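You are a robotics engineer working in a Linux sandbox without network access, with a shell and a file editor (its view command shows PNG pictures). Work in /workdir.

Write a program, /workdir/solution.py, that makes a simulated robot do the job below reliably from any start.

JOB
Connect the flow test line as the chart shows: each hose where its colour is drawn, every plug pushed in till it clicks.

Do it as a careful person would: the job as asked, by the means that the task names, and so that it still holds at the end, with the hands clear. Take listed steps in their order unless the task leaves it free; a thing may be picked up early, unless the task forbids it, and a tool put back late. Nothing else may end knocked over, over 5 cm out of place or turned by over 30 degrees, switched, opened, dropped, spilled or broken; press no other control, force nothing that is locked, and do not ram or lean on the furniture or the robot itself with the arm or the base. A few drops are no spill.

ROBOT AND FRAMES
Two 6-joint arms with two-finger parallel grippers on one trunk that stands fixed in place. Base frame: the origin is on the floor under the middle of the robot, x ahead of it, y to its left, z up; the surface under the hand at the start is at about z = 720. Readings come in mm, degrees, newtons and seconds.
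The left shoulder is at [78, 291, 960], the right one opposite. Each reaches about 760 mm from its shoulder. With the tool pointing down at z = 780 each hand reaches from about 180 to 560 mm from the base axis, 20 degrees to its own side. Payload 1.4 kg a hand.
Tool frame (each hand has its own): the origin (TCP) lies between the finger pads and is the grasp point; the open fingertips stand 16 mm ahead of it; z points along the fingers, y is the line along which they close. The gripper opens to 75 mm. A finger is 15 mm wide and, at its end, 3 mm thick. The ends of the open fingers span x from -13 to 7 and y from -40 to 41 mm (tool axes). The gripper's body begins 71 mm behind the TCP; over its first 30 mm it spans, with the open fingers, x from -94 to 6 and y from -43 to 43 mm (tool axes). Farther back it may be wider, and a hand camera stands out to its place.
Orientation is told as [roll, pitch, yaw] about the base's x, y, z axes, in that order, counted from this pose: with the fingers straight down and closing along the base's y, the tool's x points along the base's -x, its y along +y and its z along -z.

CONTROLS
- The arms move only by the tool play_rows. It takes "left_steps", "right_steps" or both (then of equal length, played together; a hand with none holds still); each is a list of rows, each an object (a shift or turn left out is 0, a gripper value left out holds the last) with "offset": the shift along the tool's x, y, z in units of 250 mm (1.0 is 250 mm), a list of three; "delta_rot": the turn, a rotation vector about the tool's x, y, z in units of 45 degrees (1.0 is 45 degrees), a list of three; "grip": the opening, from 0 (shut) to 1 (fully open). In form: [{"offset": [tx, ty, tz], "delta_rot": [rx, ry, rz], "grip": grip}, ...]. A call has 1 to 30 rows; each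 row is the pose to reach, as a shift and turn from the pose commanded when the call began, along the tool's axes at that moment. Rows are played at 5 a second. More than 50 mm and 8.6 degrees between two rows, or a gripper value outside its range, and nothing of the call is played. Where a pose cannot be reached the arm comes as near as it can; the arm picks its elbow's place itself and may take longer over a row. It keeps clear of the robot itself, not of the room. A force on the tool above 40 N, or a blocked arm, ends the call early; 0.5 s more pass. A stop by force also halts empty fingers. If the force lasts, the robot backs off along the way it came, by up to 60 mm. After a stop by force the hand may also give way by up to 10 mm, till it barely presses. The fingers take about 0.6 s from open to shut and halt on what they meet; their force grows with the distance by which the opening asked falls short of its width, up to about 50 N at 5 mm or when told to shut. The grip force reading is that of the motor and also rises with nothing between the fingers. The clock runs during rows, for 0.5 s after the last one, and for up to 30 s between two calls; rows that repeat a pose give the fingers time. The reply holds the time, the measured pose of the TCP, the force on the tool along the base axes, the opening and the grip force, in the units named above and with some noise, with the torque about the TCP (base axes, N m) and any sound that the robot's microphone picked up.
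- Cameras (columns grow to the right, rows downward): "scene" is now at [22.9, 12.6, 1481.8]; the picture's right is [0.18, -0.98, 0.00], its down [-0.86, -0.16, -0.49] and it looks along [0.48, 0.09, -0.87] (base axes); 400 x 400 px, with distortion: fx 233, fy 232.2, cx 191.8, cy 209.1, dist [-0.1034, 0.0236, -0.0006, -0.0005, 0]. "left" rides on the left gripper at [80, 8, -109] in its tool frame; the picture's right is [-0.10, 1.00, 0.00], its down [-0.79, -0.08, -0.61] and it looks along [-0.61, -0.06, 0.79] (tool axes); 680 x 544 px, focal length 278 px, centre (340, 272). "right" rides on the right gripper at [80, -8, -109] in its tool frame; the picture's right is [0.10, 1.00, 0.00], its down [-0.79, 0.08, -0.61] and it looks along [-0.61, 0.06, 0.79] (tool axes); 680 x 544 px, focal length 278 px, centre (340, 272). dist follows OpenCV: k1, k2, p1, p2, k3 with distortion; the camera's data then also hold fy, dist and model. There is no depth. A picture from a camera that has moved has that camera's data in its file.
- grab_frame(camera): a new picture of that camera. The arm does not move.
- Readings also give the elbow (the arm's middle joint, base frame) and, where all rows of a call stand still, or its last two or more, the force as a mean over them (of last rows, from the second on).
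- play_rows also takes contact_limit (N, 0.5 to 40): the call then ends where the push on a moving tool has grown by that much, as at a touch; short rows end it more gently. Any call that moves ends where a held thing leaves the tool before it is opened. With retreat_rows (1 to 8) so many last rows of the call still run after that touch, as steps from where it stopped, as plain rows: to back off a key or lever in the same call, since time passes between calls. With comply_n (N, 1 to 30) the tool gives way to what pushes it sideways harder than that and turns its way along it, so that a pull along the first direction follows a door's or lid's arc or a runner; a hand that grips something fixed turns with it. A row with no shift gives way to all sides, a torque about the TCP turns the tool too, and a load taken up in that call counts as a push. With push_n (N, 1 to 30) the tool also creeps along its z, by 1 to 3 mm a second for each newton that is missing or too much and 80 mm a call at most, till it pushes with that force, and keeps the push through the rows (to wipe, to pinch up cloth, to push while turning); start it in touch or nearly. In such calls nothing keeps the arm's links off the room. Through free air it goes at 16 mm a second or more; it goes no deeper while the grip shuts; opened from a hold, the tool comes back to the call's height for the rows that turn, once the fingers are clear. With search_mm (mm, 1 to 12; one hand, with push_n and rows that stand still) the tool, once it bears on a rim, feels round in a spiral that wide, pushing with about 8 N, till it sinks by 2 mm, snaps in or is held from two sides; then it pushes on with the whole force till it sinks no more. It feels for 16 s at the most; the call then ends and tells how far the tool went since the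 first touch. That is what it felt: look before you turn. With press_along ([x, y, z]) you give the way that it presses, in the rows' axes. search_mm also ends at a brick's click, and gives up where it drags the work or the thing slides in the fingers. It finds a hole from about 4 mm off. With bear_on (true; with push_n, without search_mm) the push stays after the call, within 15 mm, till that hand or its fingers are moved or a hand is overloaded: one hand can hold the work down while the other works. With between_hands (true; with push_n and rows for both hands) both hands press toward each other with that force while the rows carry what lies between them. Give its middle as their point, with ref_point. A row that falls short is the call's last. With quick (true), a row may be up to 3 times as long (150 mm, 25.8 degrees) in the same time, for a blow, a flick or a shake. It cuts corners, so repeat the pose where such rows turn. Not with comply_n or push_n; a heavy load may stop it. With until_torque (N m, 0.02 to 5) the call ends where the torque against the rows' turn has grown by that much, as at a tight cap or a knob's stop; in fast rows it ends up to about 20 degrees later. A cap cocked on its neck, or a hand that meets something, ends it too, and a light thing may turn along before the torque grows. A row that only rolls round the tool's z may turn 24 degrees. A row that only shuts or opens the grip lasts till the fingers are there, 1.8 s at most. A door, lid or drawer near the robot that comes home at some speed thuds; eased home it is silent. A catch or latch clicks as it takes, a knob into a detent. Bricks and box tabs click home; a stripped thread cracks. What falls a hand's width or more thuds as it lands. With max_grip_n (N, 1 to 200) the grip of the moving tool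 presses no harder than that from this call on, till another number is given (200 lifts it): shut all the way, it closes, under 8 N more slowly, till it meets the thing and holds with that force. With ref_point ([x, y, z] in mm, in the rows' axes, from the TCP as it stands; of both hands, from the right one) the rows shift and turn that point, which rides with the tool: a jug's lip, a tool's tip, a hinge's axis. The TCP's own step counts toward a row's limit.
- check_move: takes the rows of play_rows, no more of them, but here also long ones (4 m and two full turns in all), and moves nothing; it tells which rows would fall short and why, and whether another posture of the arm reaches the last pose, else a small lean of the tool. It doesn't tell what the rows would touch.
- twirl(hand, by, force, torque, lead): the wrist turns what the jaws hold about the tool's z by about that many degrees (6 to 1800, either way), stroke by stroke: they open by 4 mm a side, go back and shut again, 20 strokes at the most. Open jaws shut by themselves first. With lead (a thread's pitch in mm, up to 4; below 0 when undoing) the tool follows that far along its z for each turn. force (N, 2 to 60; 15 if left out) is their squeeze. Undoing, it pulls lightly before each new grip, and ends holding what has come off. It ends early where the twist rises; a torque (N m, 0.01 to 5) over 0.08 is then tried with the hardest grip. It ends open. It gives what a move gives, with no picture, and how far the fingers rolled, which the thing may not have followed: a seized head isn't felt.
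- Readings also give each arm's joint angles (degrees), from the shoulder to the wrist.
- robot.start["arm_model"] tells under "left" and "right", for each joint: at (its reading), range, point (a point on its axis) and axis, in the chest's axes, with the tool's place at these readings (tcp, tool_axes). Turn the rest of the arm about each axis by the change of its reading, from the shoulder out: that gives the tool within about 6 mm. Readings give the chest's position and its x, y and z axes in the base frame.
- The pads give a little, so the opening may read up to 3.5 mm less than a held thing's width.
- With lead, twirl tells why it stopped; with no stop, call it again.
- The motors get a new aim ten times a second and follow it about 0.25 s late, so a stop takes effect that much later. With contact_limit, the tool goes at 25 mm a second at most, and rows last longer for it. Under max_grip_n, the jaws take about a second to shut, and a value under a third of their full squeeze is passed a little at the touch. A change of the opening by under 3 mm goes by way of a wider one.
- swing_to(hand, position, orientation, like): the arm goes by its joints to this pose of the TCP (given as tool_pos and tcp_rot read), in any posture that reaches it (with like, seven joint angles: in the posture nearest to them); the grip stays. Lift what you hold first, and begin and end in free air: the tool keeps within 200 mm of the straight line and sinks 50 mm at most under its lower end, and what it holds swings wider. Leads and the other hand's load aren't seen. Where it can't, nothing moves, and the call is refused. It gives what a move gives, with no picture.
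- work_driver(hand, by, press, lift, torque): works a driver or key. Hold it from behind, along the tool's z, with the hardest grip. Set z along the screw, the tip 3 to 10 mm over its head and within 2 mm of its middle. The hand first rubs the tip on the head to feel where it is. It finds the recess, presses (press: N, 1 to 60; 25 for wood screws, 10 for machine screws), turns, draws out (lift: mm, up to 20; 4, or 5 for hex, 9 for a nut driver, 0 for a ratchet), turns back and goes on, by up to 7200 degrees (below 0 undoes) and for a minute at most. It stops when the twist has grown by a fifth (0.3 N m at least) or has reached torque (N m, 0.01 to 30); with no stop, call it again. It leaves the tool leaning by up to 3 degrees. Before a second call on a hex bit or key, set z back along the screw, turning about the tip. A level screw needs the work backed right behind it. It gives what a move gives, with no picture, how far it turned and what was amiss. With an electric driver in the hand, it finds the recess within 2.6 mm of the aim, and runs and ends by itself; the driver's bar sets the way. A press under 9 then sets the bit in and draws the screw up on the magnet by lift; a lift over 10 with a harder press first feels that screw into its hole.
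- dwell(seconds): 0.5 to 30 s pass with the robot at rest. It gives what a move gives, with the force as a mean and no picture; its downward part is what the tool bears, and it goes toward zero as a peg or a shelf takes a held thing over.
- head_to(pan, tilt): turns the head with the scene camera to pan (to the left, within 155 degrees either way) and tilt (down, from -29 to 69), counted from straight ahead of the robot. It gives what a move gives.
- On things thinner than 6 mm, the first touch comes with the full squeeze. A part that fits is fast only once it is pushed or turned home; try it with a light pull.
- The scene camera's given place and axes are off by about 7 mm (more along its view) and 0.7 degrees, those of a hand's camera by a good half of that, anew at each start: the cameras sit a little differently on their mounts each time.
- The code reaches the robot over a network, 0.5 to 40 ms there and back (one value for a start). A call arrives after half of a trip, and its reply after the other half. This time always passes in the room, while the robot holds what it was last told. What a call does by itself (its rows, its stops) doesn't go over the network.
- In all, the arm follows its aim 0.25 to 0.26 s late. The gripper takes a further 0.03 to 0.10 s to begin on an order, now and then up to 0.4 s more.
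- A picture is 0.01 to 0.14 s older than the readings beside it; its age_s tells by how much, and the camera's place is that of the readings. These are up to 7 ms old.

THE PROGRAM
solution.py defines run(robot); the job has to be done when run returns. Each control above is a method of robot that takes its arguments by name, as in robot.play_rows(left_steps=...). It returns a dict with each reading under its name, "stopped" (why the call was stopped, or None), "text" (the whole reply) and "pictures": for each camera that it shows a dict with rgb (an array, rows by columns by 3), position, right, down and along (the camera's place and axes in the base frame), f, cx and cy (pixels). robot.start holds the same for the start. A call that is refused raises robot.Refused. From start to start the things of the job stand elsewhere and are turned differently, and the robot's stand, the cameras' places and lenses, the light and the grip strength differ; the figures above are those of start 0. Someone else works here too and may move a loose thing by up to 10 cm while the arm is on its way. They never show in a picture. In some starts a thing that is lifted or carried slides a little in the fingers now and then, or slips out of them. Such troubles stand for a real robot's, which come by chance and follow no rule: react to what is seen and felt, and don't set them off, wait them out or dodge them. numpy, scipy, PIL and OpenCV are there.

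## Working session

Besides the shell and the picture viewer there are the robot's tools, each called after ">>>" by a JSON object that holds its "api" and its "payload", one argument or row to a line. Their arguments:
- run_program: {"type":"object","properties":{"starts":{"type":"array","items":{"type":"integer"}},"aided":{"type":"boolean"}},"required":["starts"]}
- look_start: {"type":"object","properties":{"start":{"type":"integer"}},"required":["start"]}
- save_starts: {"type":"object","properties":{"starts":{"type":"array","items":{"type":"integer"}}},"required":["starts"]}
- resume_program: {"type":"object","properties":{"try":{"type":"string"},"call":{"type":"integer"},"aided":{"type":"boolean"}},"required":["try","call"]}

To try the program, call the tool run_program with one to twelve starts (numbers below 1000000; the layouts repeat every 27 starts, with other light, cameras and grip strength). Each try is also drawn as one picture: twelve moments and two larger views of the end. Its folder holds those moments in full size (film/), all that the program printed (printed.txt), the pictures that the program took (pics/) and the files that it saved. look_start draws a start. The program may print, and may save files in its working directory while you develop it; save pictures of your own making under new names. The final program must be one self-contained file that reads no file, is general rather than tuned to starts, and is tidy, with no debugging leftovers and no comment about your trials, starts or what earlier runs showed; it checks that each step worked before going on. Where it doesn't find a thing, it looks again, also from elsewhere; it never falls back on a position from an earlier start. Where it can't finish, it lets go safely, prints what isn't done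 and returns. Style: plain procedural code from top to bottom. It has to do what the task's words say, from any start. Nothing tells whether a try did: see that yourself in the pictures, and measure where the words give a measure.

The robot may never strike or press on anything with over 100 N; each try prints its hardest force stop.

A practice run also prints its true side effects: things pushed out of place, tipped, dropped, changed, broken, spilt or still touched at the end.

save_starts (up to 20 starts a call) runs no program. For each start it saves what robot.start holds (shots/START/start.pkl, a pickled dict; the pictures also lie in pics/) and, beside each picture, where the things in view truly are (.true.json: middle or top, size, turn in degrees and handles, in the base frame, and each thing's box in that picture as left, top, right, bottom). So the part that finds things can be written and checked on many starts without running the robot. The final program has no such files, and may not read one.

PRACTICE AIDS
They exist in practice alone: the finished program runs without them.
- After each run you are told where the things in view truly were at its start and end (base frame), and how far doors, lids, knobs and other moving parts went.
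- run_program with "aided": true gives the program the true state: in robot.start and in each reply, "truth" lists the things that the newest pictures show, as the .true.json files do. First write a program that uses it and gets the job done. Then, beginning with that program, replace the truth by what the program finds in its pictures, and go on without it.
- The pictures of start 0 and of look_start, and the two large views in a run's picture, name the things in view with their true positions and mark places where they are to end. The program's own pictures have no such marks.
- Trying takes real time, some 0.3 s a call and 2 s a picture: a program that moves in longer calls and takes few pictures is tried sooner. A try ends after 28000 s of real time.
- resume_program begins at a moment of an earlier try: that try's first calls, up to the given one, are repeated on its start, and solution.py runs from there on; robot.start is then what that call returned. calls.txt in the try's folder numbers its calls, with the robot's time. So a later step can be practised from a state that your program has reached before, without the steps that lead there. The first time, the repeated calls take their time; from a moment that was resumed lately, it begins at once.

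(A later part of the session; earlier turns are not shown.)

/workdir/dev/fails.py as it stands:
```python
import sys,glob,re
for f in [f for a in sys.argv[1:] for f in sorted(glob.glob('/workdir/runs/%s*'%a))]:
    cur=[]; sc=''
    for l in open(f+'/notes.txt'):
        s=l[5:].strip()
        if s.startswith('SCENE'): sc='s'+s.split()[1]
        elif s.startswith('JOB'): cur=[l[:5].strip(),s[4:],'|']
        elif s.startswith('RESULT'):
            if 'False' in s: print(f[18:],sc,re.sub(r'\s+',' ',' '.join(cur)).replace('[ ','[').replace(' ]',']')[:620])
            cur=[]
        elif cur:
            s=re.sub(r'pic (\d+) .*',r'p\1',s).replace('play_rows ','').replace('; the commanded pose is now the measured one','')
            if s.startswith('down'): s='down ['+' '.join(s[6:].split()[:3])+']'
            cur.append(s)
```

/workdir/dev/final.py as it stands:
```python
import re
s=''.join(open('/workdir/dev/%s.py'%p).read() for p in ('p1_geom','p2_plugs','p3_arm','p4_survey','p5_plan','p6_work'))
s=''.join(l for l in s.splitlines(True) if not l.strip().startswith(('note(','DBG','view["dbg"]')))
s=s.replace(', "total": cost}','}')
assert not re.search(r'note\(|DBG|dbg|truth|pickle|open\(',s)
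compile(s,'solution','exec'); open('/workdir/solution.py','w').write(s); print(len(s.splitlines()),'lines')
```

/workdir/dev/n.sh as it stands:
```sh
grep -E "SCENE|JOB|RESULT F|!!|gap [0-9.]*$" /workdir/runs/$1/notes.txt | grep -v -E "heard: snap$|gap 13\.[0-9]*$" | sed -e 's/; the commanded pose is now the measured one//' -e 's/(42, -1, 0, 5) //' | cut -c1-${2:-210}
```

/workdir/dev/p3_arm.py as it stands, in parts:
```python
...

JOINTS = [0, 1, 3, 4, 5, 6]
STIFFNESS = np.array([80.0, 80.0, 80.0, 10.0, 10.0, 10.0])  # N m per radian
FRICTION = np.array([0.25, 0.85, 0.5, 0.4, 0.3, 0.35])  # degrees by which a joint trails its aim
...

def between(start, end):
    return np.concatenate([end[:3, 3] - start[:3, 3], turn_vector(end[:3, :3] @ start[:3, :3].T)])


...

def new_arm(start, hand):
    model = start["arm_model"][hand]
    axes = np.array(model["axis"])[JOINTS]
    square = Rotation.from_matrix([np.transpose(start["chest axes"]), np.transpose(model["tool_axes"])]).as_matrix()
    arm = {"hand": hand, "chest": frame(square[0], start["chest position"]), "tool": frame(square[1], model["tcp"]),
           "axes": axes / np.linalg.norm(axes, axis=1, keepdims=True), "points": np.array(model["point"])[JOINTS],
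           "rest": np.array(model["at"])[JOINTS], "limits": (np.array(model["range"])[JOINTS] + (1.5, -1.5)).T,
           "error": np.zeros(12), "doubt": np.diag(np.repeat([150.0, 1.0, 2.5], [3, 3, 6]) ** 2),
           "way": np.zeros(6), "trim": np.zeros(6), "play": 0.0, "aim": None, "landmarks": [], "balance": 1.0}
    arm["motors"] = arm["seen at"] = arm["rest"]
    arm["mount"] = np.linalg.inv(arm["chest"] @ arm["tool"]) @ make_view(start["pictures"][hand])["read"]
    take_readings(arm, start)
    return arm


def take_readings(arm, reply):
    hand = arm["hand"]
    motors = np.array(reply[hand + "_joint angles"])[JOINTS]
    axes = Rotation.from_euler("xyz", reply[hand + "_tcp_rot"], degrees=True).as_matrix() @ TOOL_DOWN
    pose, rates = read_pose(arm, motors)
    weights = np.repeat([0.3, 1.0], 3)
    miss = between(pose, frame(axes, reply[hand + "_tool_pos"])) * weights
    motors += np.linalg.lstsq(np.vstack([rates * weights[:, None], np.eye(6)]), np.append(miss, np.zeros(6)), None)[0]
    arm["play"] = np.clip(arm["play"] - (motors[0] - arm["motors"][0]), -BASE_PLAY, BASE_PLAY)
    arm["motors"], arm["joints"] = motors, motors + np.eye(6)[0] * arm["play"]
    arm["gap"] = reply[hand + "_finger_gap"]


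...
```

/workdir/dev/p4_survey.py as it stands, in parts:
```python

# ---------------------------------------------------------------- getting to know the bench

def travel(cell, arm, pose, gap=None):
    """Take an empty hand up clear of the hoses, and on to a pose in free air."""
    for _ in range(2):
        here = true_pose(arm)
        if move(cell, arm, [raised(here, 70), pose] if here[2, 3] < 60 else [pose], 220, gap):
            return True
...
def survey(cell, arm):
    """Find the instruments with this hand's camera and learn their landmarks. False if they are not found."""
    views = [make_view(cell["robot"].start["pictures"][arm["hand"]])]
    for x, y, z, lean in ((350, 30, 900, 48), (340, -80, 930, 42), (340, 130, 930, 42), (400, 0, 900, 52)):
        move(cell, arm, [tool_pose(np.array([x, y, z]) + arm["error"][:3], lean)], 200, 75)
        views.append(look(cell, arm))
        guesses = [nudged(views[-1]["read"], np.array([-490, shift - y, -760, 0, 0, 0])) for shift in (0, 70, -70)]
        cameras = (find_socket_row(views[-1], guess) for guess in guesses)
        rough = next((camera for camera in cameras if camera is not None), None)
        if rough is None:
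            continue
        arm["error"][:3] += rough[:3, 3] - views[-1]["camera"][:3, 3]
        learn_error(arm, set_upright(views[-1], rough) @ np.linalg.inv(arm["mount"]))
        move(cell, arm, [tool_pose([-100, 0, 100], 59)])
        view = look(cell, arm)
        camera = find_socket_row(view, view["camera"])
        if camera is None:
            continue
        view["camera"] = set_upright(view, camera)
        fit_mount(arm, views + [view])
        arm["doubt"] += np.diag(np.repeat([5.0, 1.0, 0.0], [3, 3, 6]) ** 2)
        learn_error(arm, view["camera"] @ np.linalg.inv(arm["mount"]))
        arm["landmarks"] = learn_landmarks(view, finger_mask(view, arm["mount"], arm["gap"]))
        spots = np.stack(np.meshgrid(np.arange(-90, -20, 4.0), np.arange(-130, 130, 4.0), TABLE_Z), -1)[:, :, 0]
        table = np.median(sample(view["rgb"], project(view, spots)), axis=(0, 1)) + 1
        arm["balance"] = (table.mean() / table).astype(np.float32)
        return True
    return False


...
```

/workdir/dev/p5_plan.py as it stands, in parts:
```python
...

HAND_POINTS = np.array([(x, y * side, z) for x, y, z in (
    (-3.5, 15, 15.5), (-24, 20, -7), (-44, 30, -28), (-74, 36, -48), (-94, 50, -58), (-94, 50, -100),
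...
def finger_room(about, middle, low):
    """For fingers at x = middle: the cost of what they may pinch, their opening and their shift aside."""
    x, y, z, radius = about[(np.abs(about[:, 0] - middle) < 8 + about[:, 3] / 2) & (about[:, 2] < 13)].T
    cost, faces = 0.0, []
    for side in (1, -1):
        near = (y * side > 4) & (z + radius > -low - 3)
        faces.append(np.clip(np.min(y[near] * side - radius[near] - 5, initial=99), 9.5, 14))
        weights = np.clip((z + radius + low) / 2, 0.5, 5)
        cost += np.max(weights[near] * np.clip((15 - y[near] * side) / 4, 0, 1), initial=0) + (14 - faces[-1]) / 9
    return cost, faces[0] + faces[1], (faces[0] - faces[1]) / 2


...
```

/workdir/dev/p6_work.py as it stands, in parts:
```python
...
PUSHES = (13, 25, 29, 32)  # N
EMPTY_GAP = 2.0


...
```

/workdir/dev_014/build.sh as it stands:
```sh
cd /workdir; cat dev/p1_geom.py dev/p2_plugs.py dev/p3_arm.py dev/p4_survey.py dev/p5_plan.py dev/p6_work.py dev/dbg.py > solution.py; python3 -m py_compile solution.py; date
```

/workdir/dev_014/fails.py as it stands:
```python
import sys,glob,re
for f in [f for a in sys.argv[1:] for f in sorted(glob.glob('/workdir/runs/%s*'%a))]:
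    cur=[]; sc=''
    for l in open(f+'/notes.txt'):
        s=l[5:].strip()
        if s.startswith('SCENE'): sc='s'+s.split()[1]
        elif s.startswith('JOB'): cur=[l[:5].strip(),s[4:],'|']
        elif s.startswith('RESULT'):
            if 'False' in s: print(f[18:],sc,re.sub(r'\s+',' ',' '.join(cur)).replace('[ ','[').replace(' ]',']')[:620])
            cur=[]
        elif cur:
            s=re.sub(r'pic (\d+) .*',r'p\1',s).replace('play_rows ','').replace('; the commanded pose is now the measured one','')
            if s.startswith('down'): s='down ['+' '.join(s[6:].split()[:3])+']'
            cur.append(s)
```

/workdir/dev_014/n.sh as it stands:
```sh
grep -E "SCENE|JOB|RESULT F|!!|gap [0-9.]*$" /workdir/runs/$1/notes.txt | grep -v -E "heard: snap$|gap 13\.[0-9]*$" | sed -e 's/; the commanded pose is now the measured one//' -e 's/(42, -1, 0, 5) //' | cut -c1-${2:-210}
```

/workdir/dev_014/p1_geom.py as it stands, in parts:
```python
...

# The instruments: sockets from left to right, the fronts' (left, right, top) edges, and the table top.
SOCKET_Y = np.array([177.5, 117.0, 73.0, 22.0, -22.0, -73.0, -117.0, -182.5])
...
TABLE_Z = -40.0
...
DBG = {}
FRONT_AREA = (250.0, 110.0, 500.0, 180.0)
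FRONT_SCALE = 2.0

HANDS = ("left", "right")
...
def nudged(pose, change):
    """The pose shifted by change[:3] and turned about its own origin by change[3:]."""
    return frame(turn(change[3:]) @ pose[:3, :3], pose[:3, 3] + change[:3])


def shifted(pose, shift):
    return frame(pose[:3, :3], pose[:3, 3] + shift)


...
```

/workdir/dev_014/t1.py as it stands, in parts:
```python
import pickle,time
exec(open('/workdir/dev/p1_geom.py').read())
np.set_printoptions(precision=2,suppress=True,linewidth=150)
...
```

>>> {"api": "run_program", "payload": {
  "starts": [30,32,35,36,37,39,40,41],
  "aided": true
}}

```text
start 30: the program ran to its end; ended at 381 s after 290 calls; force stops 0; side effects: none; picture: runs/015_start30/film.png
truly, at the start (base frame, mm): red hose middle [324.0, 39.0, 724.0]; red hose plug middle [425.0, 64.0, 727.0], turned -92.0 degrees; red hose plug middle [423.0, 8.0, 727.0], turned -92.0 degrees; yellow hose middle [276.0, -219.0, 724.0]; yellow hose plug middle [368.0, -169.0, 727.0], turned -77.0 degrees; yellow hose plug middle [380.0, -224.0, 727.0], turned -77.0 degrees; blue hose middle [274.0, 164.0, 724.0]; blue hose plug middle [378.0, 158.0, 727.0], turned -109.0 degrees; blue hose plug middle [360.0, 105.0, 727.0], turned -109.0 degrees; green hose middle [275.0, -59.0, 724.0]; green hose plug middle [374.0, -26.0, 727.0], turned -87.0 degrees; green hose plug middle [378.0, -81.0, 727.0], turned -87.0 degrees; valve knob middle [295.0, 265.0, 730.0], turned -90.0 degrees; rotameter head middle [385.0, 290.0, 737.0], turned -90.0 degrees; guard sleeve middle [495.0, 280.0, 785.0], turned -90.0 degrees; poppet middle [475.0, -385.0, 731.0], turned -90.0 degrees
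truly, at the end (base frame, mm): red hose middle [357.0, 71.0, 746.0]; red hose plug middle [451.0, 154.0, 759.0], turned -86.0 degrees; red hose plug middle [452.0, -1.0, 760.0], turned -90.0 degrees; yellow hose middle [373.0, 23.0, 744.0]; yellow hose plug middle [451.0, -44.0, 759.0], turned -94.0 degrees; yellow hose plug middle [451.0, 93.0, 760.0], turned -87.0 degrees; blue hose middle [364.0, -9.0, 760.0]; blue hose plug middle [451.0, -95.0, 761.0], turned -93.0 degrees; blue hose plug middle [452.0, 50.0, 760.0], turned -90.0 degrees; green hose middle [361.0, -179.0, 743.0]; green hose plug middle [451.0, -205.0, 759.0], turned -91.0 degrees; green hose plug middle [452.0, -141.0, 760.0], turned -89.0 degrees; seal hood middle [295.0, 420.0, 730.0], turned -90.0 degrees; float rest middle [300.0, 495.0, 732.0], turned -90.0 degrees; rotameter head middle [385.0, 290.0, 737.0], turned -90.0 degrees; rotameter foot middle [410.0, 496.0, 745.0], turned -90.0 degrees
r0 r3 y4 y1 g6 g7 b2 b5

start 32: the program ran to its end; ended at 415 s after 318 calls; force stops 0; side effects: none; picture: runs/015_start32/film.png
truly, at the start (base frame, mm): red hose middle [334.0, 143.0, 724.0]; red hose plug middle [437.0, 163.0, 727.0], turned -95.0 degrees; red hose plug middle [432.0, 107.0, 727.0], turned -95.0 degrees; yellow hose middle [352.0, -42.0, 726.0]; yellow hose plug middle [456.0, -60.0, 727.0], turned -115.0 degrees; yellow hose plug middle [428.0, -115.0, 727.0], turned -117.0 degrees; blue hose middle [264.0, 169.0, 726.0]; blue hose plug middle [365.0, 192.0, 727.0], turned -92.0 degrees; blue hose plug middle [365.0, 150.0, 728.0], turned -86.0 degrees; green hose middle [313.0, 22.0, 725.0]; green hose plug middle [399.0, 57.0,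 729.0], turned 123.0 degrees; green hose plug middle [410.0, 6.0, 728.0], turned 72.0 degrees; valve knob middle [345.0, 365.0, 730.0], turned -90.0 degrees; rotameter head middle [435.0, 390.0, 737.0], turned -90.0 degrees; guard sleeve middle [545.0, 380.0, 785.0], turned -90.0 degrees; poppet middle [525.0, -285.0, 731.0], turned -90.0 degrees
truly, at the end (base frame, mm): red hose middle [409.0, 177.0, 741.0]; red hose plug middle [502.0, 254.0, 760.0], turned -89.0 degrees; red hose plug middle [502.0, 99.0, 760.0], turned -91.0 degrees; yellow hose middle [423.0, 123.0, 744.0]; yellow hose plug middle [502.0, 55.0, 760.0], turned -92.0 degrees; yellow hose plug middle [502.0, 193.0, 760.0], turned -88.0 degrees; blue hose middle [422.0, 77.0, 751.0]; blue hose plug middle [502.0, 4.0, 760.0], turned -92.0 degrees; blue hose plug middle [501.0, 149.0, 759.0], turned -87.0 degrees; green hose middle [403.0, -81.0, 752.0]; green hose plug middle [502.0, -105.0, 760.0], turned 90.0 degrees; green hose plug middle [501.0, -41.0, 759.0], turned 92.0 degrees; valve knob middle [345.0, 365.0, 730.0], turned -90.0 degrees; rotameter head middle [435.0, 390.0, 737.0], turned -90.0 degrees; seal hood middle [345.0, 520.0, 730.0], turned -90.0 degrees; guard sleeve middle [545.0, 380.0, 785.0], turned -90.0 degrees
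r0 r3 y4 y1 g6 gD! gD g7 b2 b5

start 35: the program ran to its end; ended at 375 s after 292 calls; force stops 0; side effects: none; picture: runs/015_start35/film.png
truly, at the start (base frame, mm): red hose middle [314.0, 108.0, 724.0]; red hose plug middle [405.0, 157.0, 727.0], turned -78.0 degrees; red hose plug middle [417.0, 102.0, 727.0], turned -78.0 degrees; yellow hose middle [311.0, -77.0, 724.0]; yellow hose plug middle [411.0, -49.0, 727.0], turned -90.0 degrees; yellow hose plug middle [411.0, -105.0, 727.0], turned -90.0 degrees; blue hose middle [321.0, 258.0, 724.0]; blue hose plug middle [425.0, 265.0, 727.0], turned -102.0 degrees; blue hose plug middle [414.0, 210.0, 727.0], turned -102.0 degrees; green hose middle [366.0, -1.0, 724.0]; green hose plug middle [458.0, 48.0, 727.0], turned -78.0 degrees; green hose plug middle [470.0, -7.0, 727.0], turned -77.0 degrees; valve knob middle [345.0, 365.0, 730.0], turned -90.0 degrees; rotameter head middle [435.0, 390.0, 737.0], turned -90.0 degrees; guard sleeve middle [545.0, 380.0, 785.0], turned -90.0 degrees; seal hood middle [345.0, 520.0, 730.0], turned -90.0 degrees
truly, at the end (base frame, mm): red hose middle [407.0, 175.0, 743.0]; red hose plug middle [501.0, 254.0, 759.0], turned -86.0 degrees; red hose plug middle [502.0, 99.0, 760.0], turned -91.0 degrees; yellow hose middle [420.0, 122.0, 751.0]; yellow hose plug middle [502.0, 55.0, 760.0], turned -91.0 degrees; yellow hose plug middle [501.0, 193.0, 761.0], turned -87.0 degrees; blue hose middle [423.0, 77.0, 745.0]; blue hose plug middle [502.0, 4.0, 760.0], turned -91.0 degrees; blue hose plug middle [501.0, 149.0, 760.0], turned -87.0 degrees; green hose middle [410.0, -72.0, 746.0]; green hose plug middle [502.0, -104.0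, 760.0], turned -92.0 degrees; green hose plug middle [501.0, -40.0, 759.0], turned -89.0 degrees; valve knob middle [345.0, 365.0, 730.0], turned -90.0 degrees; seal hood middle [345.0, 520.0, 730.0], turned -90.0 degrees; rotameter head middle [435.0, 390.0, 737.0], turned -90.0 degrees; guard sleeve middle [545.0, 380.0, 785.0], turned -90.0 degrees
r3 r0 g6 g7 b2 b5 y4 y1

start 36: the program ran to its end; ended at 410 s after 311 calls; force stops 0; side effects: none; picture: runs/015_start36/film.png
truly, at the start (base frame, mm): red hose middle [315.0, 149.0, 724.0]; red hose plug middle [419.0, 154.0, 727.0], turned -103.0 degrees; red hose plug middle [406.0, 99.0, 727.0], turned -103.0 degrees; yellow hose middle [312.0, -61.0, 724.0]; yellow hose plug middle [416.0, -58.0, 727.0], turned -104.0 degrees; yellow hose plug middle [403.0, -112.0, 727.0], turned -104.0 degrees; blue hose middle [255.0, 257.0, 724.0]; blue hose plug middle [358.0, 239.0, 727.0], turned -116.0 degrees; blue hose plug middle [334.0, 188.0, 727.0], turned -115.0 degrees; green hose middle [288.0, 32.0, 724.0]; green hose plug middle [393.0, 40.0, 727.0], turned -101.0 degrees; green hose plug middle [382.0, -15.0, 727.0], turned -101.0 degrees; valve knob middle [295.0, 365.0, 730.0], turned -90.0 degrees; rotameter head middle [385.0, 390.0, 737.0], turned -90.0 degrees; guard sleeve middle [495.0, 380.0, 785.0], turned -90.0 degrees; seal hood middle [295.0, 520.0, 730.0], turned -90.0 degrees
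truly, at the end (base frame, mm): red hose middle [357.0, 168.0, 750.0]; red hose plug middle [451.0, 254.0, 759.0], turned -88.0 degrees; red hose plug middle [452.0, 99.0, 760.0], turned -92.0 degrees; yellow hose middle [371.0, 118.0, 744.0]; yellow hose plug middle [451.0, 56.0, 759.0], turned -95.0 degrees; yellow hose plug middle [452.0, 193.0, 760.0], turned -87.0 degrees; blue hose middle [369.0, 94.0, 750.0]; blue hose plug middle [451.0, 5.0, 760.0], turned -93.0 degrees; blue hose plug middle [452.0, 150.0, 760.0], turned -90.0 degrees; green hose middle [360.0, -74.0, 747.0]; green hose plug middle [451.0, -105.0, 761.0], turned -91.0 degrees; green hose plug middle [452.0, -40.0, 760.0], turned -89.0 degrees; valve knob middle [295.0, 365.0, 730.0], turned -90.0 degrees; rotameter head middle [385.0, 390.0, 737.0], turned -90.0 degrees; seal hood middle [295.0, 520.0, 730.0], turned -90.0 degrees; guard sleeve middle [495.0, 380.0, 785.0], turned -90.0 degrees
r0 r3 y4 y1 g6 g7 b2 bD b5

start 37: the program ran to its end; ended at 373 s after 284 calls; force stops 0; side effects: none; picture: runs/015_start37/film.png
truly, at the start (base frame, mm): red hose middle [326.0, 135.0, 724.0]; red hose plug middle [422.0, 169.0, 727.0], turned -95.0 degrees; red hose plug middle [417.0, 114.0, 727.0], turned -95.0 degrees; yellow hose middle [272.0, -8.0, 724.0]; yellow hose plug middle [378.0, 16.0, 727.0], turned -90.0 degrees; yellow hose plug middle [367.0, -43.0, 728.0], turned -93.0 degrees; blue hose middle [252.0, 193.0, 723.0]; blue hose plug middle [356.0, 185.0, 727.0], turned -110.0 degrees; blue hose plug middle [336.0, 132.0, 728.0], turned -110.0 degrees; green hose middle [367.0, -53.0, 724.0]; green hose plug middle [466.0, -20.0, 727.0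], turned -88.0 degrees; green hose plug middle [469.0, -76.0, 727.0], turned -87.0 degrees; valve knob middle [345.0, 365.0, 730.0], turned -90.0 degrees; rotameter head middle [435.0, 390.0, 737.0], turned -90.0 degrees; guard sleeve middle [545.0, 380.0, 785.0], turned -90.0 degrees; poppet middle [525.0, -285.0, 731.0], turned -90.0 degrees
truly, at the end (base frame, mm): red hose middle [411.0, 169.0, 746.0]; red hose plug middle [501.0, 254.0, 760.0], turned -87.0 degrees; red hose plug middle [502.0, 99.0, 760.0], turned -91.0 degrees; yellow hose middle [422.0, 128.0, 752.0]; yellow hose plug middle [502.0, 55.0, 760.0], turned -92.0 degrees; yellow hose plug middle [502.0, 193.0, 760.0], turned -88.0 degrees; blue hose middle [407.0, 78.0, 741.0]; blue hose plug middle [502.0, 150.0, 760.0], turned -90.0 degrees; blue hose plug middle [502.0, 4.0, 760.0], turned -90.0 degrees; green hose middle [403.0, -73.0, 742.0]; green hose plug middle [501.0, -40.0, 759.0], turned -90.0 degrees; green hose plug middle [502.0, -105.0, 760.0], turned -90.0 degrees; valve knob middle [345.0, 365.0, 730.0], turned -90.0 degrees; rotameter head middle [435.0, 390.0, 737.0], turned -90.0 degrees; seal hood middle [345.0, 520.0, 730.0], turned -90.0 degrees; guard sleeve middle [545.0, 380.0, 785.0], turned -90.0 degrees
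r0 r3 g7 g6 b2 b5 y4 y1

start 39: the program ran to its end; ended at 417 s after 327 calls; force stops 0; side effects: none; picture: runs/015_start39/film.png
truly, at the start (base frame, mm): red hose middle [299.0, 7.0, 724.0]; red hose plug middle [393.0, 52.0, 727.0], turned -80.0 degrees; red hose plug middle [403.0, -3.0, 727.0], turned -80.0 degrees; yellow hose middle [286.0, -216.0, 724.0]; yellow hose plug middle [366.0, -150.0, 727.0], turned -66.0 degrees; yellow hose plug middle [389.0, -201.0, 727.0], turned -66.0 degrees; blue hose middle [367.0, 152.0, 724.0]; blue hose plug middle [471.0, 158.0, 727.0], turned -102.0 degrees; blue hose plug middle [459.0, 103.0, 727.0], turned -102.0 degrees; green hose middle [299.0, -77.0, 724.0]; green hose plug middle [398.0, -43.0, 727.0], turned -86.0 degrees; green hose plug middle [401.0, -99.0, 727.0], turned -86.0 degrees; seal hood middle [345.0, 420.0, 730.0], turned -90.0 degrees; float rest middle [350.0, 495.0, 732.0], turned -90.0 degrees; rotameter foot middle [460.0, 496.0, 745.0], turned -90.0 degrees; valve knob middle [345.0, 265.0, 730.0], turned -90.0 degrees
truly, at the end (base frame, mm): red hose middle [408.0, 77.0, 745.0]; red hose plug middle [502.0, 155.0, 759.0], turned -89.0 degrees; red hose plug middle [502.0, -1.0, 760.0], turned -90.0 degrees; yellow hose middle [421.0, 24.0, 749.0]; yellow hose plug middle [502.0, -45.0, 760.0], turned -91.0 degrees; yellow hose plug middle [502.0, 93.0, 760.0], turned -88.0 degrees; blue hose middle [422.0, -17.0, 743.0]; blue hose plug middle [501.0, -95.0, 760.0], turned -94.0 degrees; blue hose plug middle [502.0, 49.0, 760.0], turned -88.0 degrees; green hose middle [411.0, -180.0, 741.0]; green hose plug middle [501.0, -205.0, 759.0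], turned -91.0 degrees; green hose plug middle [502.0, -141.0, 760.0], turned -89.0 degrees; seal hood middle [345.0, 420.0, 730.0], turned -90.0 degrees; float rest middle [350.0, 495.0, 732.0], turned -90.0 degrees; valve knob middle [345.0, 265.0, 730.0], turned -90.0 degrees; rotameter head middle [435.0, 290.0, 737.0], turned -90.0 degrees
b2 b5 r0 rD r3 y4 y1 g6 gD g7

start 40: the program ran to its end; ended at 398 s after 305 calls; force stops 0; side effects: none; picture: runs/015_start40/film.png
truly, at the start (base frame, mm): red hose middle [255.0, 68.0, 724.0]; red hose plug middle [352.0, 105.0, 727.0], turned -85.0 degrees; red hose plug middle [357.0, 49.0, 727.0], turned -85.0 degrees; yellow hose middle [285.0, -146.0, 724.0]; yellow hose plug middle [383.0, -111.0, 727.0], turned -86.0 degrees; yellow hose plug middle [388.0, -166.0, 727.0], turned -86.0 degrees; blue hose middle [264.0, 162.0, 724.0]; blue hose plug middle [353.0, 216.0, 727.0], turned -75.0 degrees; blue hose plug middle [368.0, 162.0, 727.0], turned -75.0 degrees; green hose middle [301.0, -10.0, 724.0]; green hose plug middle [405.0, 1.0, 727.0], turned -100.0 degrees; green hose plug middle [395.0, -54.0, 727.0], turned -99.0 degrees; valve knob middle [295.0, 315.0, 730.0], turned -90.0 degrees; rotameter head middle [385.0, 340.0, 737.0], turned -90.0 degrees; guard sleeve middle [495.0, 330.0, 785.0], turned -90.0 degrees; poppet middle [475.0, -335.0, 731.0], turned -90.0 degrees
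truly, at the end (base frame, mm): red hose middle [358.0, 124.0, 746.0]; red hose plug middle [452.0, 205.0, 760.0], turned -89.0 degrees; red hose plug middle [452.0, 49.0, 759.0], turned -91.0 degrees; yellow hose middle [372.0, 69.0, 745.0]; yellow hose plug middle [452.0, 5.0, 760.0], turned -91.0 degrees; yellow hose plug middle [452.0, 143.0, 760.0], turned -88.0 degrees; blue hose middle [364.0, 39.0, 757.0]; blue hose plug middle [452.0, -45.0, 760.0], turned -92.0 degrees; blue hose plug middle [452.0, 100.0, 759.0], turned -89.0 degrees; green hose middle [360.0, -127.0, 744.0]; green hose plug middle [452.0, -155.0, 760.0], turned -90.0 degrees; green hose plug middle [452.0, -90.0, 760.0], turned -90.0 degrees; seal hood middle [295.0, 470.0, 730.0], turned -90.0 degrees; valve knob middle [295.0, 315.0, 730.0], turned -90.0 degrees; rotameter head middle [385.0, 340.0, 737.0], turned -90.0 degrees; float rest middle [300.0, 545.0, 732.0], turned -90.0 degrees
r3 r0 y4 y1 g6 gD g7 b2 b5

start 41: the program ran to its end; ended at 448 s after 347 calls; force stops 0; side effects: none; picture: runs/015_start41/film.png
truly, at the start (base frame, mm): red hose middle [336.0, 34.0, 724.0]; red hose plug middle [439.0, 50.0, 727.0], turned -97.0 degrees; red hose plug middle [433.0, -6.0, 727.0], turned -97.0 degrees; yellow hose middle [312.0, -224.0, 724.0]; yellow hose plug middle [403.0, -172.0, 727.0], turned -76.0 degrees; yellow hose plug middle [417.0, -227.0, 727.0], turned -76.0 degrees; blue hose middle [283.0, 121.0, 724.0]; blue hose plug middle [379.0, 161.0, 727.0], turned -83.0 degrees; blue hose plug middle [386.0, 105.0, 727.0], turned -83.0 degrees; green hose middle [338.0, -77.0, 724.0]; green hose plug middle [437.0, -45.0, 727.0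], turned -88.0 degrees; green hose plug middle [440.0, -100.0, 727.0], turned -87.0 degrees; valve knob middle [345.0, 265.0, 730.0], turned -90.0 degrees; rotameter head middle [435.0, 290.0, 737.0], turned -90.0 degrees; guard sleeve middle [545.0, 280.0, 785.0], turned -90.0 degrees; poppet middle [525.0, -385.0, 731.0], turned -90.0 degrees
truly, at the end (base frame, mm): red hose middle [407.0, 79.0, 744.0]; red hose plug middle [502.0, 155.0, 760.0], turned -89.0 degrees; red hose plug middle [501.0, 0.0, 760.0], turned -93.0 degrees; yellow hose middle [407.0, 37.0, 741.0]; yellow hose plug middle [502.0, 94.0, 760.0], turned -90.0 degrees; yellow hose plug middle [500.0, -43.0, 759.0], turned -95.0 degrees; blue hose middle [406.0, -25.0, 746.0]; blue hose plug middle [501.0, 50.0, 760.0], turned -89.0 degrees; blue hose plug middle [502.0, -96.0, 760.0], turned -90.0 degrees; green hose middle [410.0, -177.0, 745.0]; green hose plug middle [502.0, -205.0, 760.0], turned -90.0 degrees; green hose plug middle [502.0, -140.0, 760.0], turned -89.0 degrees; seal hood middle [345.0, 420.0, 730.0], turned -90.0 degrees; valve knob middle [345.0, 265.0, 730.0], turned -90.0 degrees; rotameter head middle [435.0, 290.0, 737.0], turned -90.0 degrees; rotameter foot middle [460.0, 496.0, 745.0], turned -90.0 degrees
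g6 g7 r0 r3 y4 yD y1 b2 bD! bD b5
```

```bash
cd /workdir; grep -h '!!' runs/015_*/notes.txt | sed 's/^ *[0-9]* //' | cut -c1-140 | sort | uniq -c | sort -rn | head; python3 dev/fails.py 015 | cut -c1-200 | head -40; grep -h "pic" runs/015_*/notes.txt | grep None | awk '{print $4}' | sort | uniq -c
```

```text
     61 !! play_rows heard: snap
      3 !! play_rows heard: snap; stopped in row 12 (left hand): the arm was blocked; the commanded pose is now the measured one
      1 !! play_rows stopped in row 12 (left hand): the arm was blocked; the commanded pose is now the measured one
      1 !! play_rows stopped in row 11 (left hand): the arm was blocked; the commanded pose is now the measured one
      1 !! follow failed carry_over [ 2.8 -0.1  1.3  5.5 -8.2  1.1]
      1 !! follow failed carry_over [ 0.3  1.4  2.  14.1 -2.5 -1.1]
start32 s5 245 R draw green (-162,-137,-17;-131)->(-222,-77;-160) lean 15 cost 5.0/-2.1 gap 28 entry 0,0 h 35 flip | p38 down [-3.8 -1.5 -2.] down [-0.9 -0.7 -1.5] gap 3.4 !! follow failed carry_over 
start41 s8 355 L draw blue (-126,18,-34;32)->(-201,78;0) lean 15 cost 7.4/3.9 gap 28 entry -14,-51 h 35 | p54 down [-0.7 1. 0.7] down [-2. 1.6 -4.3] gap 3.8 !! follow failed carry_over [0.3 1.4 2. 14.
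      8 find_chart
      3 look_over
     32 survey
```

View /workdir/runs/015_start41/film.png

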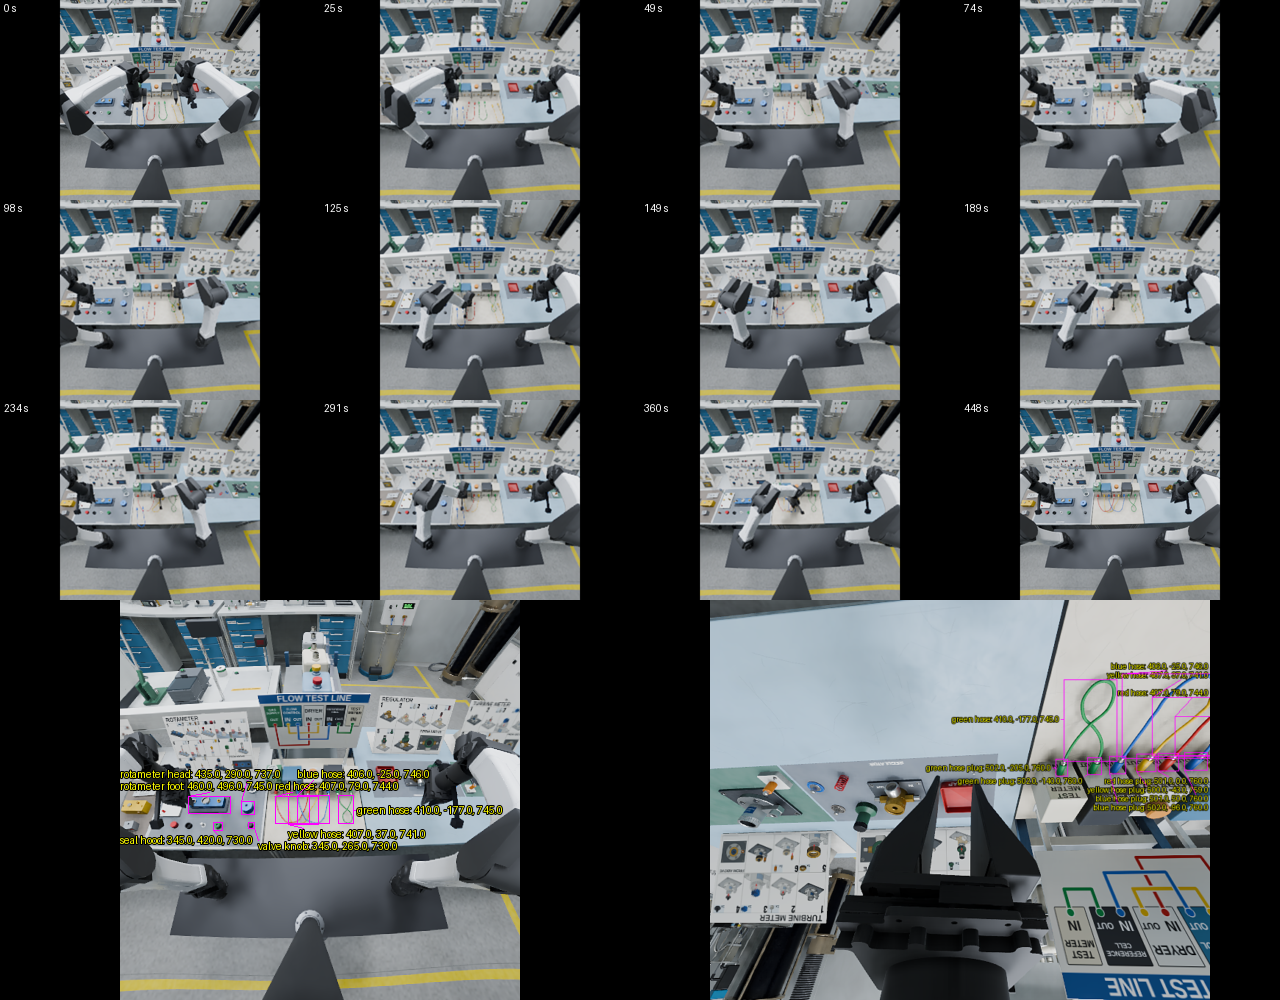

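```bash
cd /workdir; cat dev/ov.py; bash dev/n.sh 015_start41 | tail -22 | cut -c1-330; python3 dev/ov.py 015_start41 8 9 10
```

```text
exec(open('/workdir/dev/lib.py').read())
def flat(l,z=-20,s=1.0):
    v=dict(l[1]); y,x=np.meshgrid(np.arange(260,-260,-1/s),np.arange(40,-260,-1/s))
    return sample(img(l),project(v,np.stack([x,y,0*x+z],-1))).copy()
if __name__=='__main__':
    L,M,S,H=pickle.load(open('runs/%s/log.pkl'%sys.argv[1],'rb')); ims=[]
    for a in sys.argv[2:]:
        if a[0]=='p': i=int(a[1:]); im=cv2.resize(img(L[i])[::-1,::-1][140:,:],(520,309),interpolation=cv2.INTER_AREA)[9:].copy()
        else:
            n=pickle.loads(S[int(a.rstrip('lr'))])[0]; pair=sorted(L[n-2:n],key=lambda l:l[1]['camera'][1,3]); im=flat(pair[0 if a[-1]=='r' else 1])
        im=np.clip(im*(170/np.percentile(im,80)),0,255).astype(np.uint8); cv2.putText(im,a,(4,18),0,.6,(255,0,255),2); ims.append(im)
    grid(ims,min(3,len(ims)) if len(ims)!=4 else 2)
  118 JOB L connect red (-75,72,-32;-6)->0 lean 42 cost 0.1/0.1 gap 28 entry 0,0 h 35
  155 SCENE 3 call 125 seated (0, 6, 7) r(-82,35,-31;-44,-1) y(-98,-203,-31;12,-1) y(-111,-149,-32;11,-2) b(-128,128,-32;6,0) b(-134,183,-32;7,-2)
  161 JOB L connect red (-82,35,-31;-44)->3 lean 42 cost 0.4/-7.6 gap 28 entry 0,0 h 56
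  200 SCENE 4 call 160 seated (0, 3, 6, 7) y(-98,-203,-31;12,-1) y(-111,-149,-31;12,0) b(-133,183,-33;1,12) b(-128,128,-32;6,0)
  205 JOB R connect yellow (-98,-203,-31;12)->4 lean 42 cost 0.1/1.0 gap 28 entry 0,0 h 35
  243 SCENE 5 call 193 seated (0, 3, 4, 6, 7) y(-31,-61,-31;-47,-1) b(-134,183,-32;6,0) b(-128,128,-32;7,-1)
  248 JOB R draw yellow (-99,8,-36;-40)->(-189,-51;1) lean 15 cost 5.6/-1.2 gap 28 entry 0,0 h 35
  254 gap 4.1
  266 SCENE 6 call 209 seated (0, 3, 4, 6, 7) y(-67,50,-31;24,-1) b(-134,183,-32;7,0) b(-128,127,-31;7,-2)
  271 JOB L connect yellow (-67,50,-31;24)->1 lean 42 cost 4.3/-3.6 gap 28 entry -7,16 h 47
  309 SCENE 7 call 242 seated (0, 1, 3, 4, 6, 7) b(-134,183,-33;5,2) b(-128,128,-32;6,0)
  313 JOB L connect blue (-134,183,-33;5)->2 lean 42 cost 0.0/1.1 gap 28 entry 0,0 h 35
  351 SCENE 8 call 277 seated (0, 1, 2, 3, 4, 6, 7) b(-26,98,-30;39,-12)
  355 JOB L draw blue (-126,18,-34;32)->(-201,78;0) lean 15 cost 7.4/3.9 gap 28 entry -14,-51 h 35
  365 gap 3.8
  367 !! follow failed carry_over [ 0.3  1.4  2.  14.1 -2.5 -1.1]
  370 RESULT False
  375 SCENE 9 call 295 seated (0, 1, 2, 3, 4, 6, 7) b(-22,98,-32;38,-8)
  380 JOB L draw blue (-109,26,-35;34)->(-199,86;-1) lean 15 cost 9.0/4.8 gap 28 entry -22,-37 h 37
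  389 gap 3.8
  400 SCENE 10 call 313 seated (0, 1, 2, 3, 4, 6, 7) b(-99,-1,-32;-44,0)
  405 JOB R connect blue (-99,-1,-32;-44)->5 lean 42 cost 2.5/-5.3 gap 28 entry 1,-26 h 35
```

View /workdir/pics/m.png

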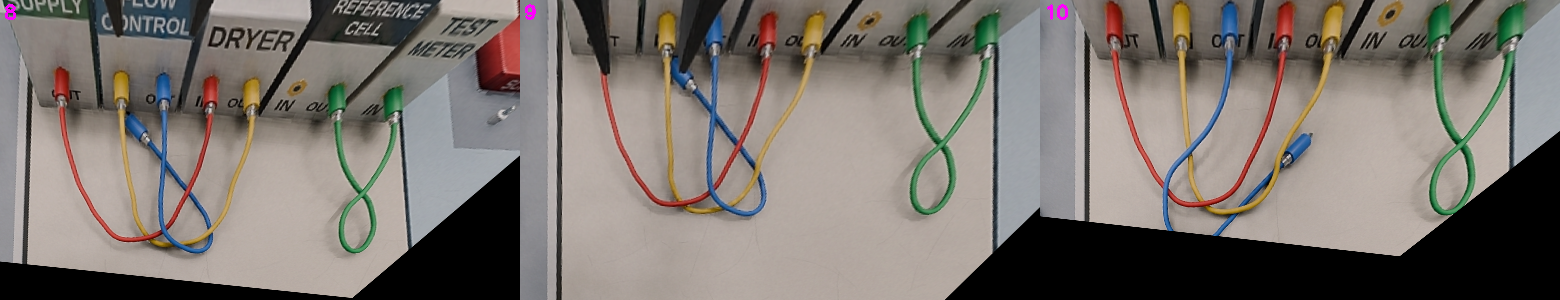

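```bash
cd /workdir/dev; python3 - <<'E'
def sub(f,a,b):
    s=open(f).read(); assert s.count(a)==1,(f,a,s.count(a))
    open(f,'w').write(s.replace(a,b))
sub('p4_survey.py','''getting to know the bench

''','''getting to know the bench

# The search for the sockets begins on an upright plane within reach, just above the table (base frame).
SEARCH_ORIGIN = np.array([490.0, 0.0, 720.0 - TABLE_Z])


''')
sub('p4_survey.py','''[nudged(views[-1]["read"], np.array([-490, shift - y, -760, 0, 0, 0])) for shift in (0, 70, -70)]''','''[shifted(views[-1]["read"], (0, shift - y, 0) - SEARCH_ORIGIN) for shift in (0, 70, -70)]''')
sub('p3_arm.py','JOINTS = [0, 1, 3, 4, 5, 6]\n','JOINTS = [0, 1, 3, 4, 5, 6]  # of the seven angles that are read, those that move\n')
sub('p1_geom.py','FRONT_AREA = (250.0, 110.0, 500.0, 180.0)\nFRONT_SCALE = 2.0\n','FRONT_AREA = (250.0, 110.0, 500.0, 180.0)  # left, top, width and height of the square-on picture of the fronts\nFRONT_SCALE = 2.0  # its pixels per mm\n')
sub('p1_geom.py',"edges, and the table top.","edges, the table top, the chart.")
sub('p5_plan.py','HAND_POINTS = np','# The hand\'s corners and balls round its camera and wrist (tool frame); the beam that bears the arms (base frame).\nHAND_POINTS = np')
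sub('p6_work.py','EMPTY_GAP = 2.0\n','EMPTY_GAP = 2.0  # fingers that shut further than this hold nothing\n')
sub('p3_arm.py','''def new_arm(start, hand):
''','''def new_arm(start, hand):
    """An arm's model and state; its error is the shift and turn to the bench frame, then the joints' offsets."""
''')
sub('p3_arm.py','''def between(start, end):
''','''def between(start, end):
    """The shift and turn that nudge one pose into another."""
''')
sub('p3_arm.py','''def take_readings(arm, reply):
''','''def take_readings(arm, reply):
    """Note the fingers' gap and the joint angles, refined by the tool's pose as it is read."""
''')
E
python3 final.py; cd ..; python3 -m pyflakes solution.py 2>&1 | head; awk 'length>120{print FNR": "length}' solution.py
python3 - <<'E'
import ast,collections
t=ast.parse(open('/workdir/solution.py').read())
names=collections.Counter(n.id for n in ast.walk(t) if isinstance(n,ast.Name) and isinstance(n.ctx,ast.Load))
for n in t.body:
    if isinstance(n,ast.FunctionDef):
        if not names[n.name]: print('unused',n.name)
        loads={m.id for m in ast.walk(n) if isinstance(m,ast.Name) and isinstance(m.ctx,ast.Load)}
        for a in [a.arg for a in n.args.args]+[m.id for m in ast.walk(n) if isinstance(m,ast.Name) and isinstance(m.ctx,ast.Store)]:
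            if a not in loads and a!='_': print('unused var',n.name,a)
    if isinstance(n,ast.Assign) and not names[n.targets[0].id]: print('unused',n.targets[0].id)
E
sed -n '/^def connect_line/,$p' solution.py; grep -n "#" solution.py
```

```text
1325 lines
python3.13: No module named pyflakes
unused var finger_room x
def connect_line(cell):
    """Plug by plug, till the pictures show all eight seated or nothing more can be done."""
    setbacks = 0
    for _ in range(50):
        seen = look_over(cell, setbacks)
        if seen is not None and len(cell["seated"]) == len(SOCKET_Y) or setbacks > 11:
            return
        job = None if seen is None else choose_job(cell, *seen)
        if job is not None:
            cell["tried"].append(job)
            cell["arms"].sort(key=lambda arm: arm is not job["arm"])
        worked = park(cell, cell["arms"][1]) and job is not None and do_job(cell, job)
        setbacks = 0 if worked else setbacks + 1


def run(robot):
    arms = [new_arm(robot.start, hand) for hand in HANDS]
    cell = {"robot": robot, "arms": arms, "chart": None, "seated": set(), "tried": [],
            "clicked": False, "popped": False}
    for arm in arms:
        reset_aim(cell, arm)
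    park(cell, arms[0])
    found = survey(cell, arms[1])
    park(cell, arms[1])
    if found and survey(cell, arms[0]):
        cell["chart"] = find_chart(cell)
    if cell["chart"]:
        for arm in arms:
            set_gap(cell, arm, 25)
        connect_line(cell)
    for arm in arms:
        park(cell, arm)
    if not cell["chart"]:
        print("Not done: the instruments or their chart were not found, so no hose is connected.")
    for socket, colour in enumerate(cell["chart"] or ()):
        if socket not in cell["seated"]:
            print(f"Not done: the {colour} plug is not seated in socket {socket + 1} from the left.")
15:# The instruments: sockets from left to right, the fronts' (left, right, top) edges, the table top, the chart.
20:FRONT_AREA = (250.0, 110.0, 500.0, 180.0)  # left, top, width and height of the square-on picture of the fronts
21:FRONT_SCALE = 2.0  # its pixels per mm
28:# ---------------------------------------------------------------- geometry
91:# ---------------------------------------------------------------- where the camera is
241:# ---------------------------------------------------------------- plugs and hoses
243:# A plug's own frame lies in the middle of its coloured sleeve, with x toward the pin.
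249:PLUG_BALLS = ((-18, 5), (-7, 7.5), (0, 7.5), (7, 7.5), (19, 3.5))  # x and radius
251:SEATED_X = -15.5  # a latched plug's middle is nearer to the instrument than this
254:# A finger's outline in the tool's x and z, with its thickness there; the first point is its lowest corner.
524:# ---------------------------------------------------------------- the arms
526:JOINTS = [0, 1, 3, 4, 5, 6]  # of the seven angles that are read, those that move
527:STIFFNESS = np.array([80.0, 80.0, 80.0, 10.0, 10.0, 10.0])  # N m per radian
528:FRICTION = np.array([0.25, 0.85, 0.5, 0.4, 0.3, 0.35])  # degrees by which a joint trails its aim
529:BASE_PLAY = 0.15  # degrees to either side in the first joint's gear
737:# ---------------------------------------------------------------- getting to know the bench
739:# The search for the sockets begins on an upright plane within reach, just above the table (base frame).
874:# ---------------------------------------------------------------- choosing what to do next
876:# The hand's corners and balls round its camera and wrist (tool frame); the beam that bears the arms (base frame).
1129:# ---------------------------------------------------------------- the work
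1131:PUSHES = (13, 25, 29, 32)  # N
1132:EMPTY_GAP = 2.0  # fingers that shut further than this hold nothing
```

```bash
cd /workdir/dev; sed -i 's/    x, y, z, radius = about\[(np.abs/    _, y, z, radius = about[(np.abs/' p5_plan.py; python3 final.py; md5sum ../solution.py; cp ../solution.py /workdir/dev/final_016.py
```

```text
1325 lines
c6a6940cf661d5f606e5dfec2478f4a8  ../solution.py
```

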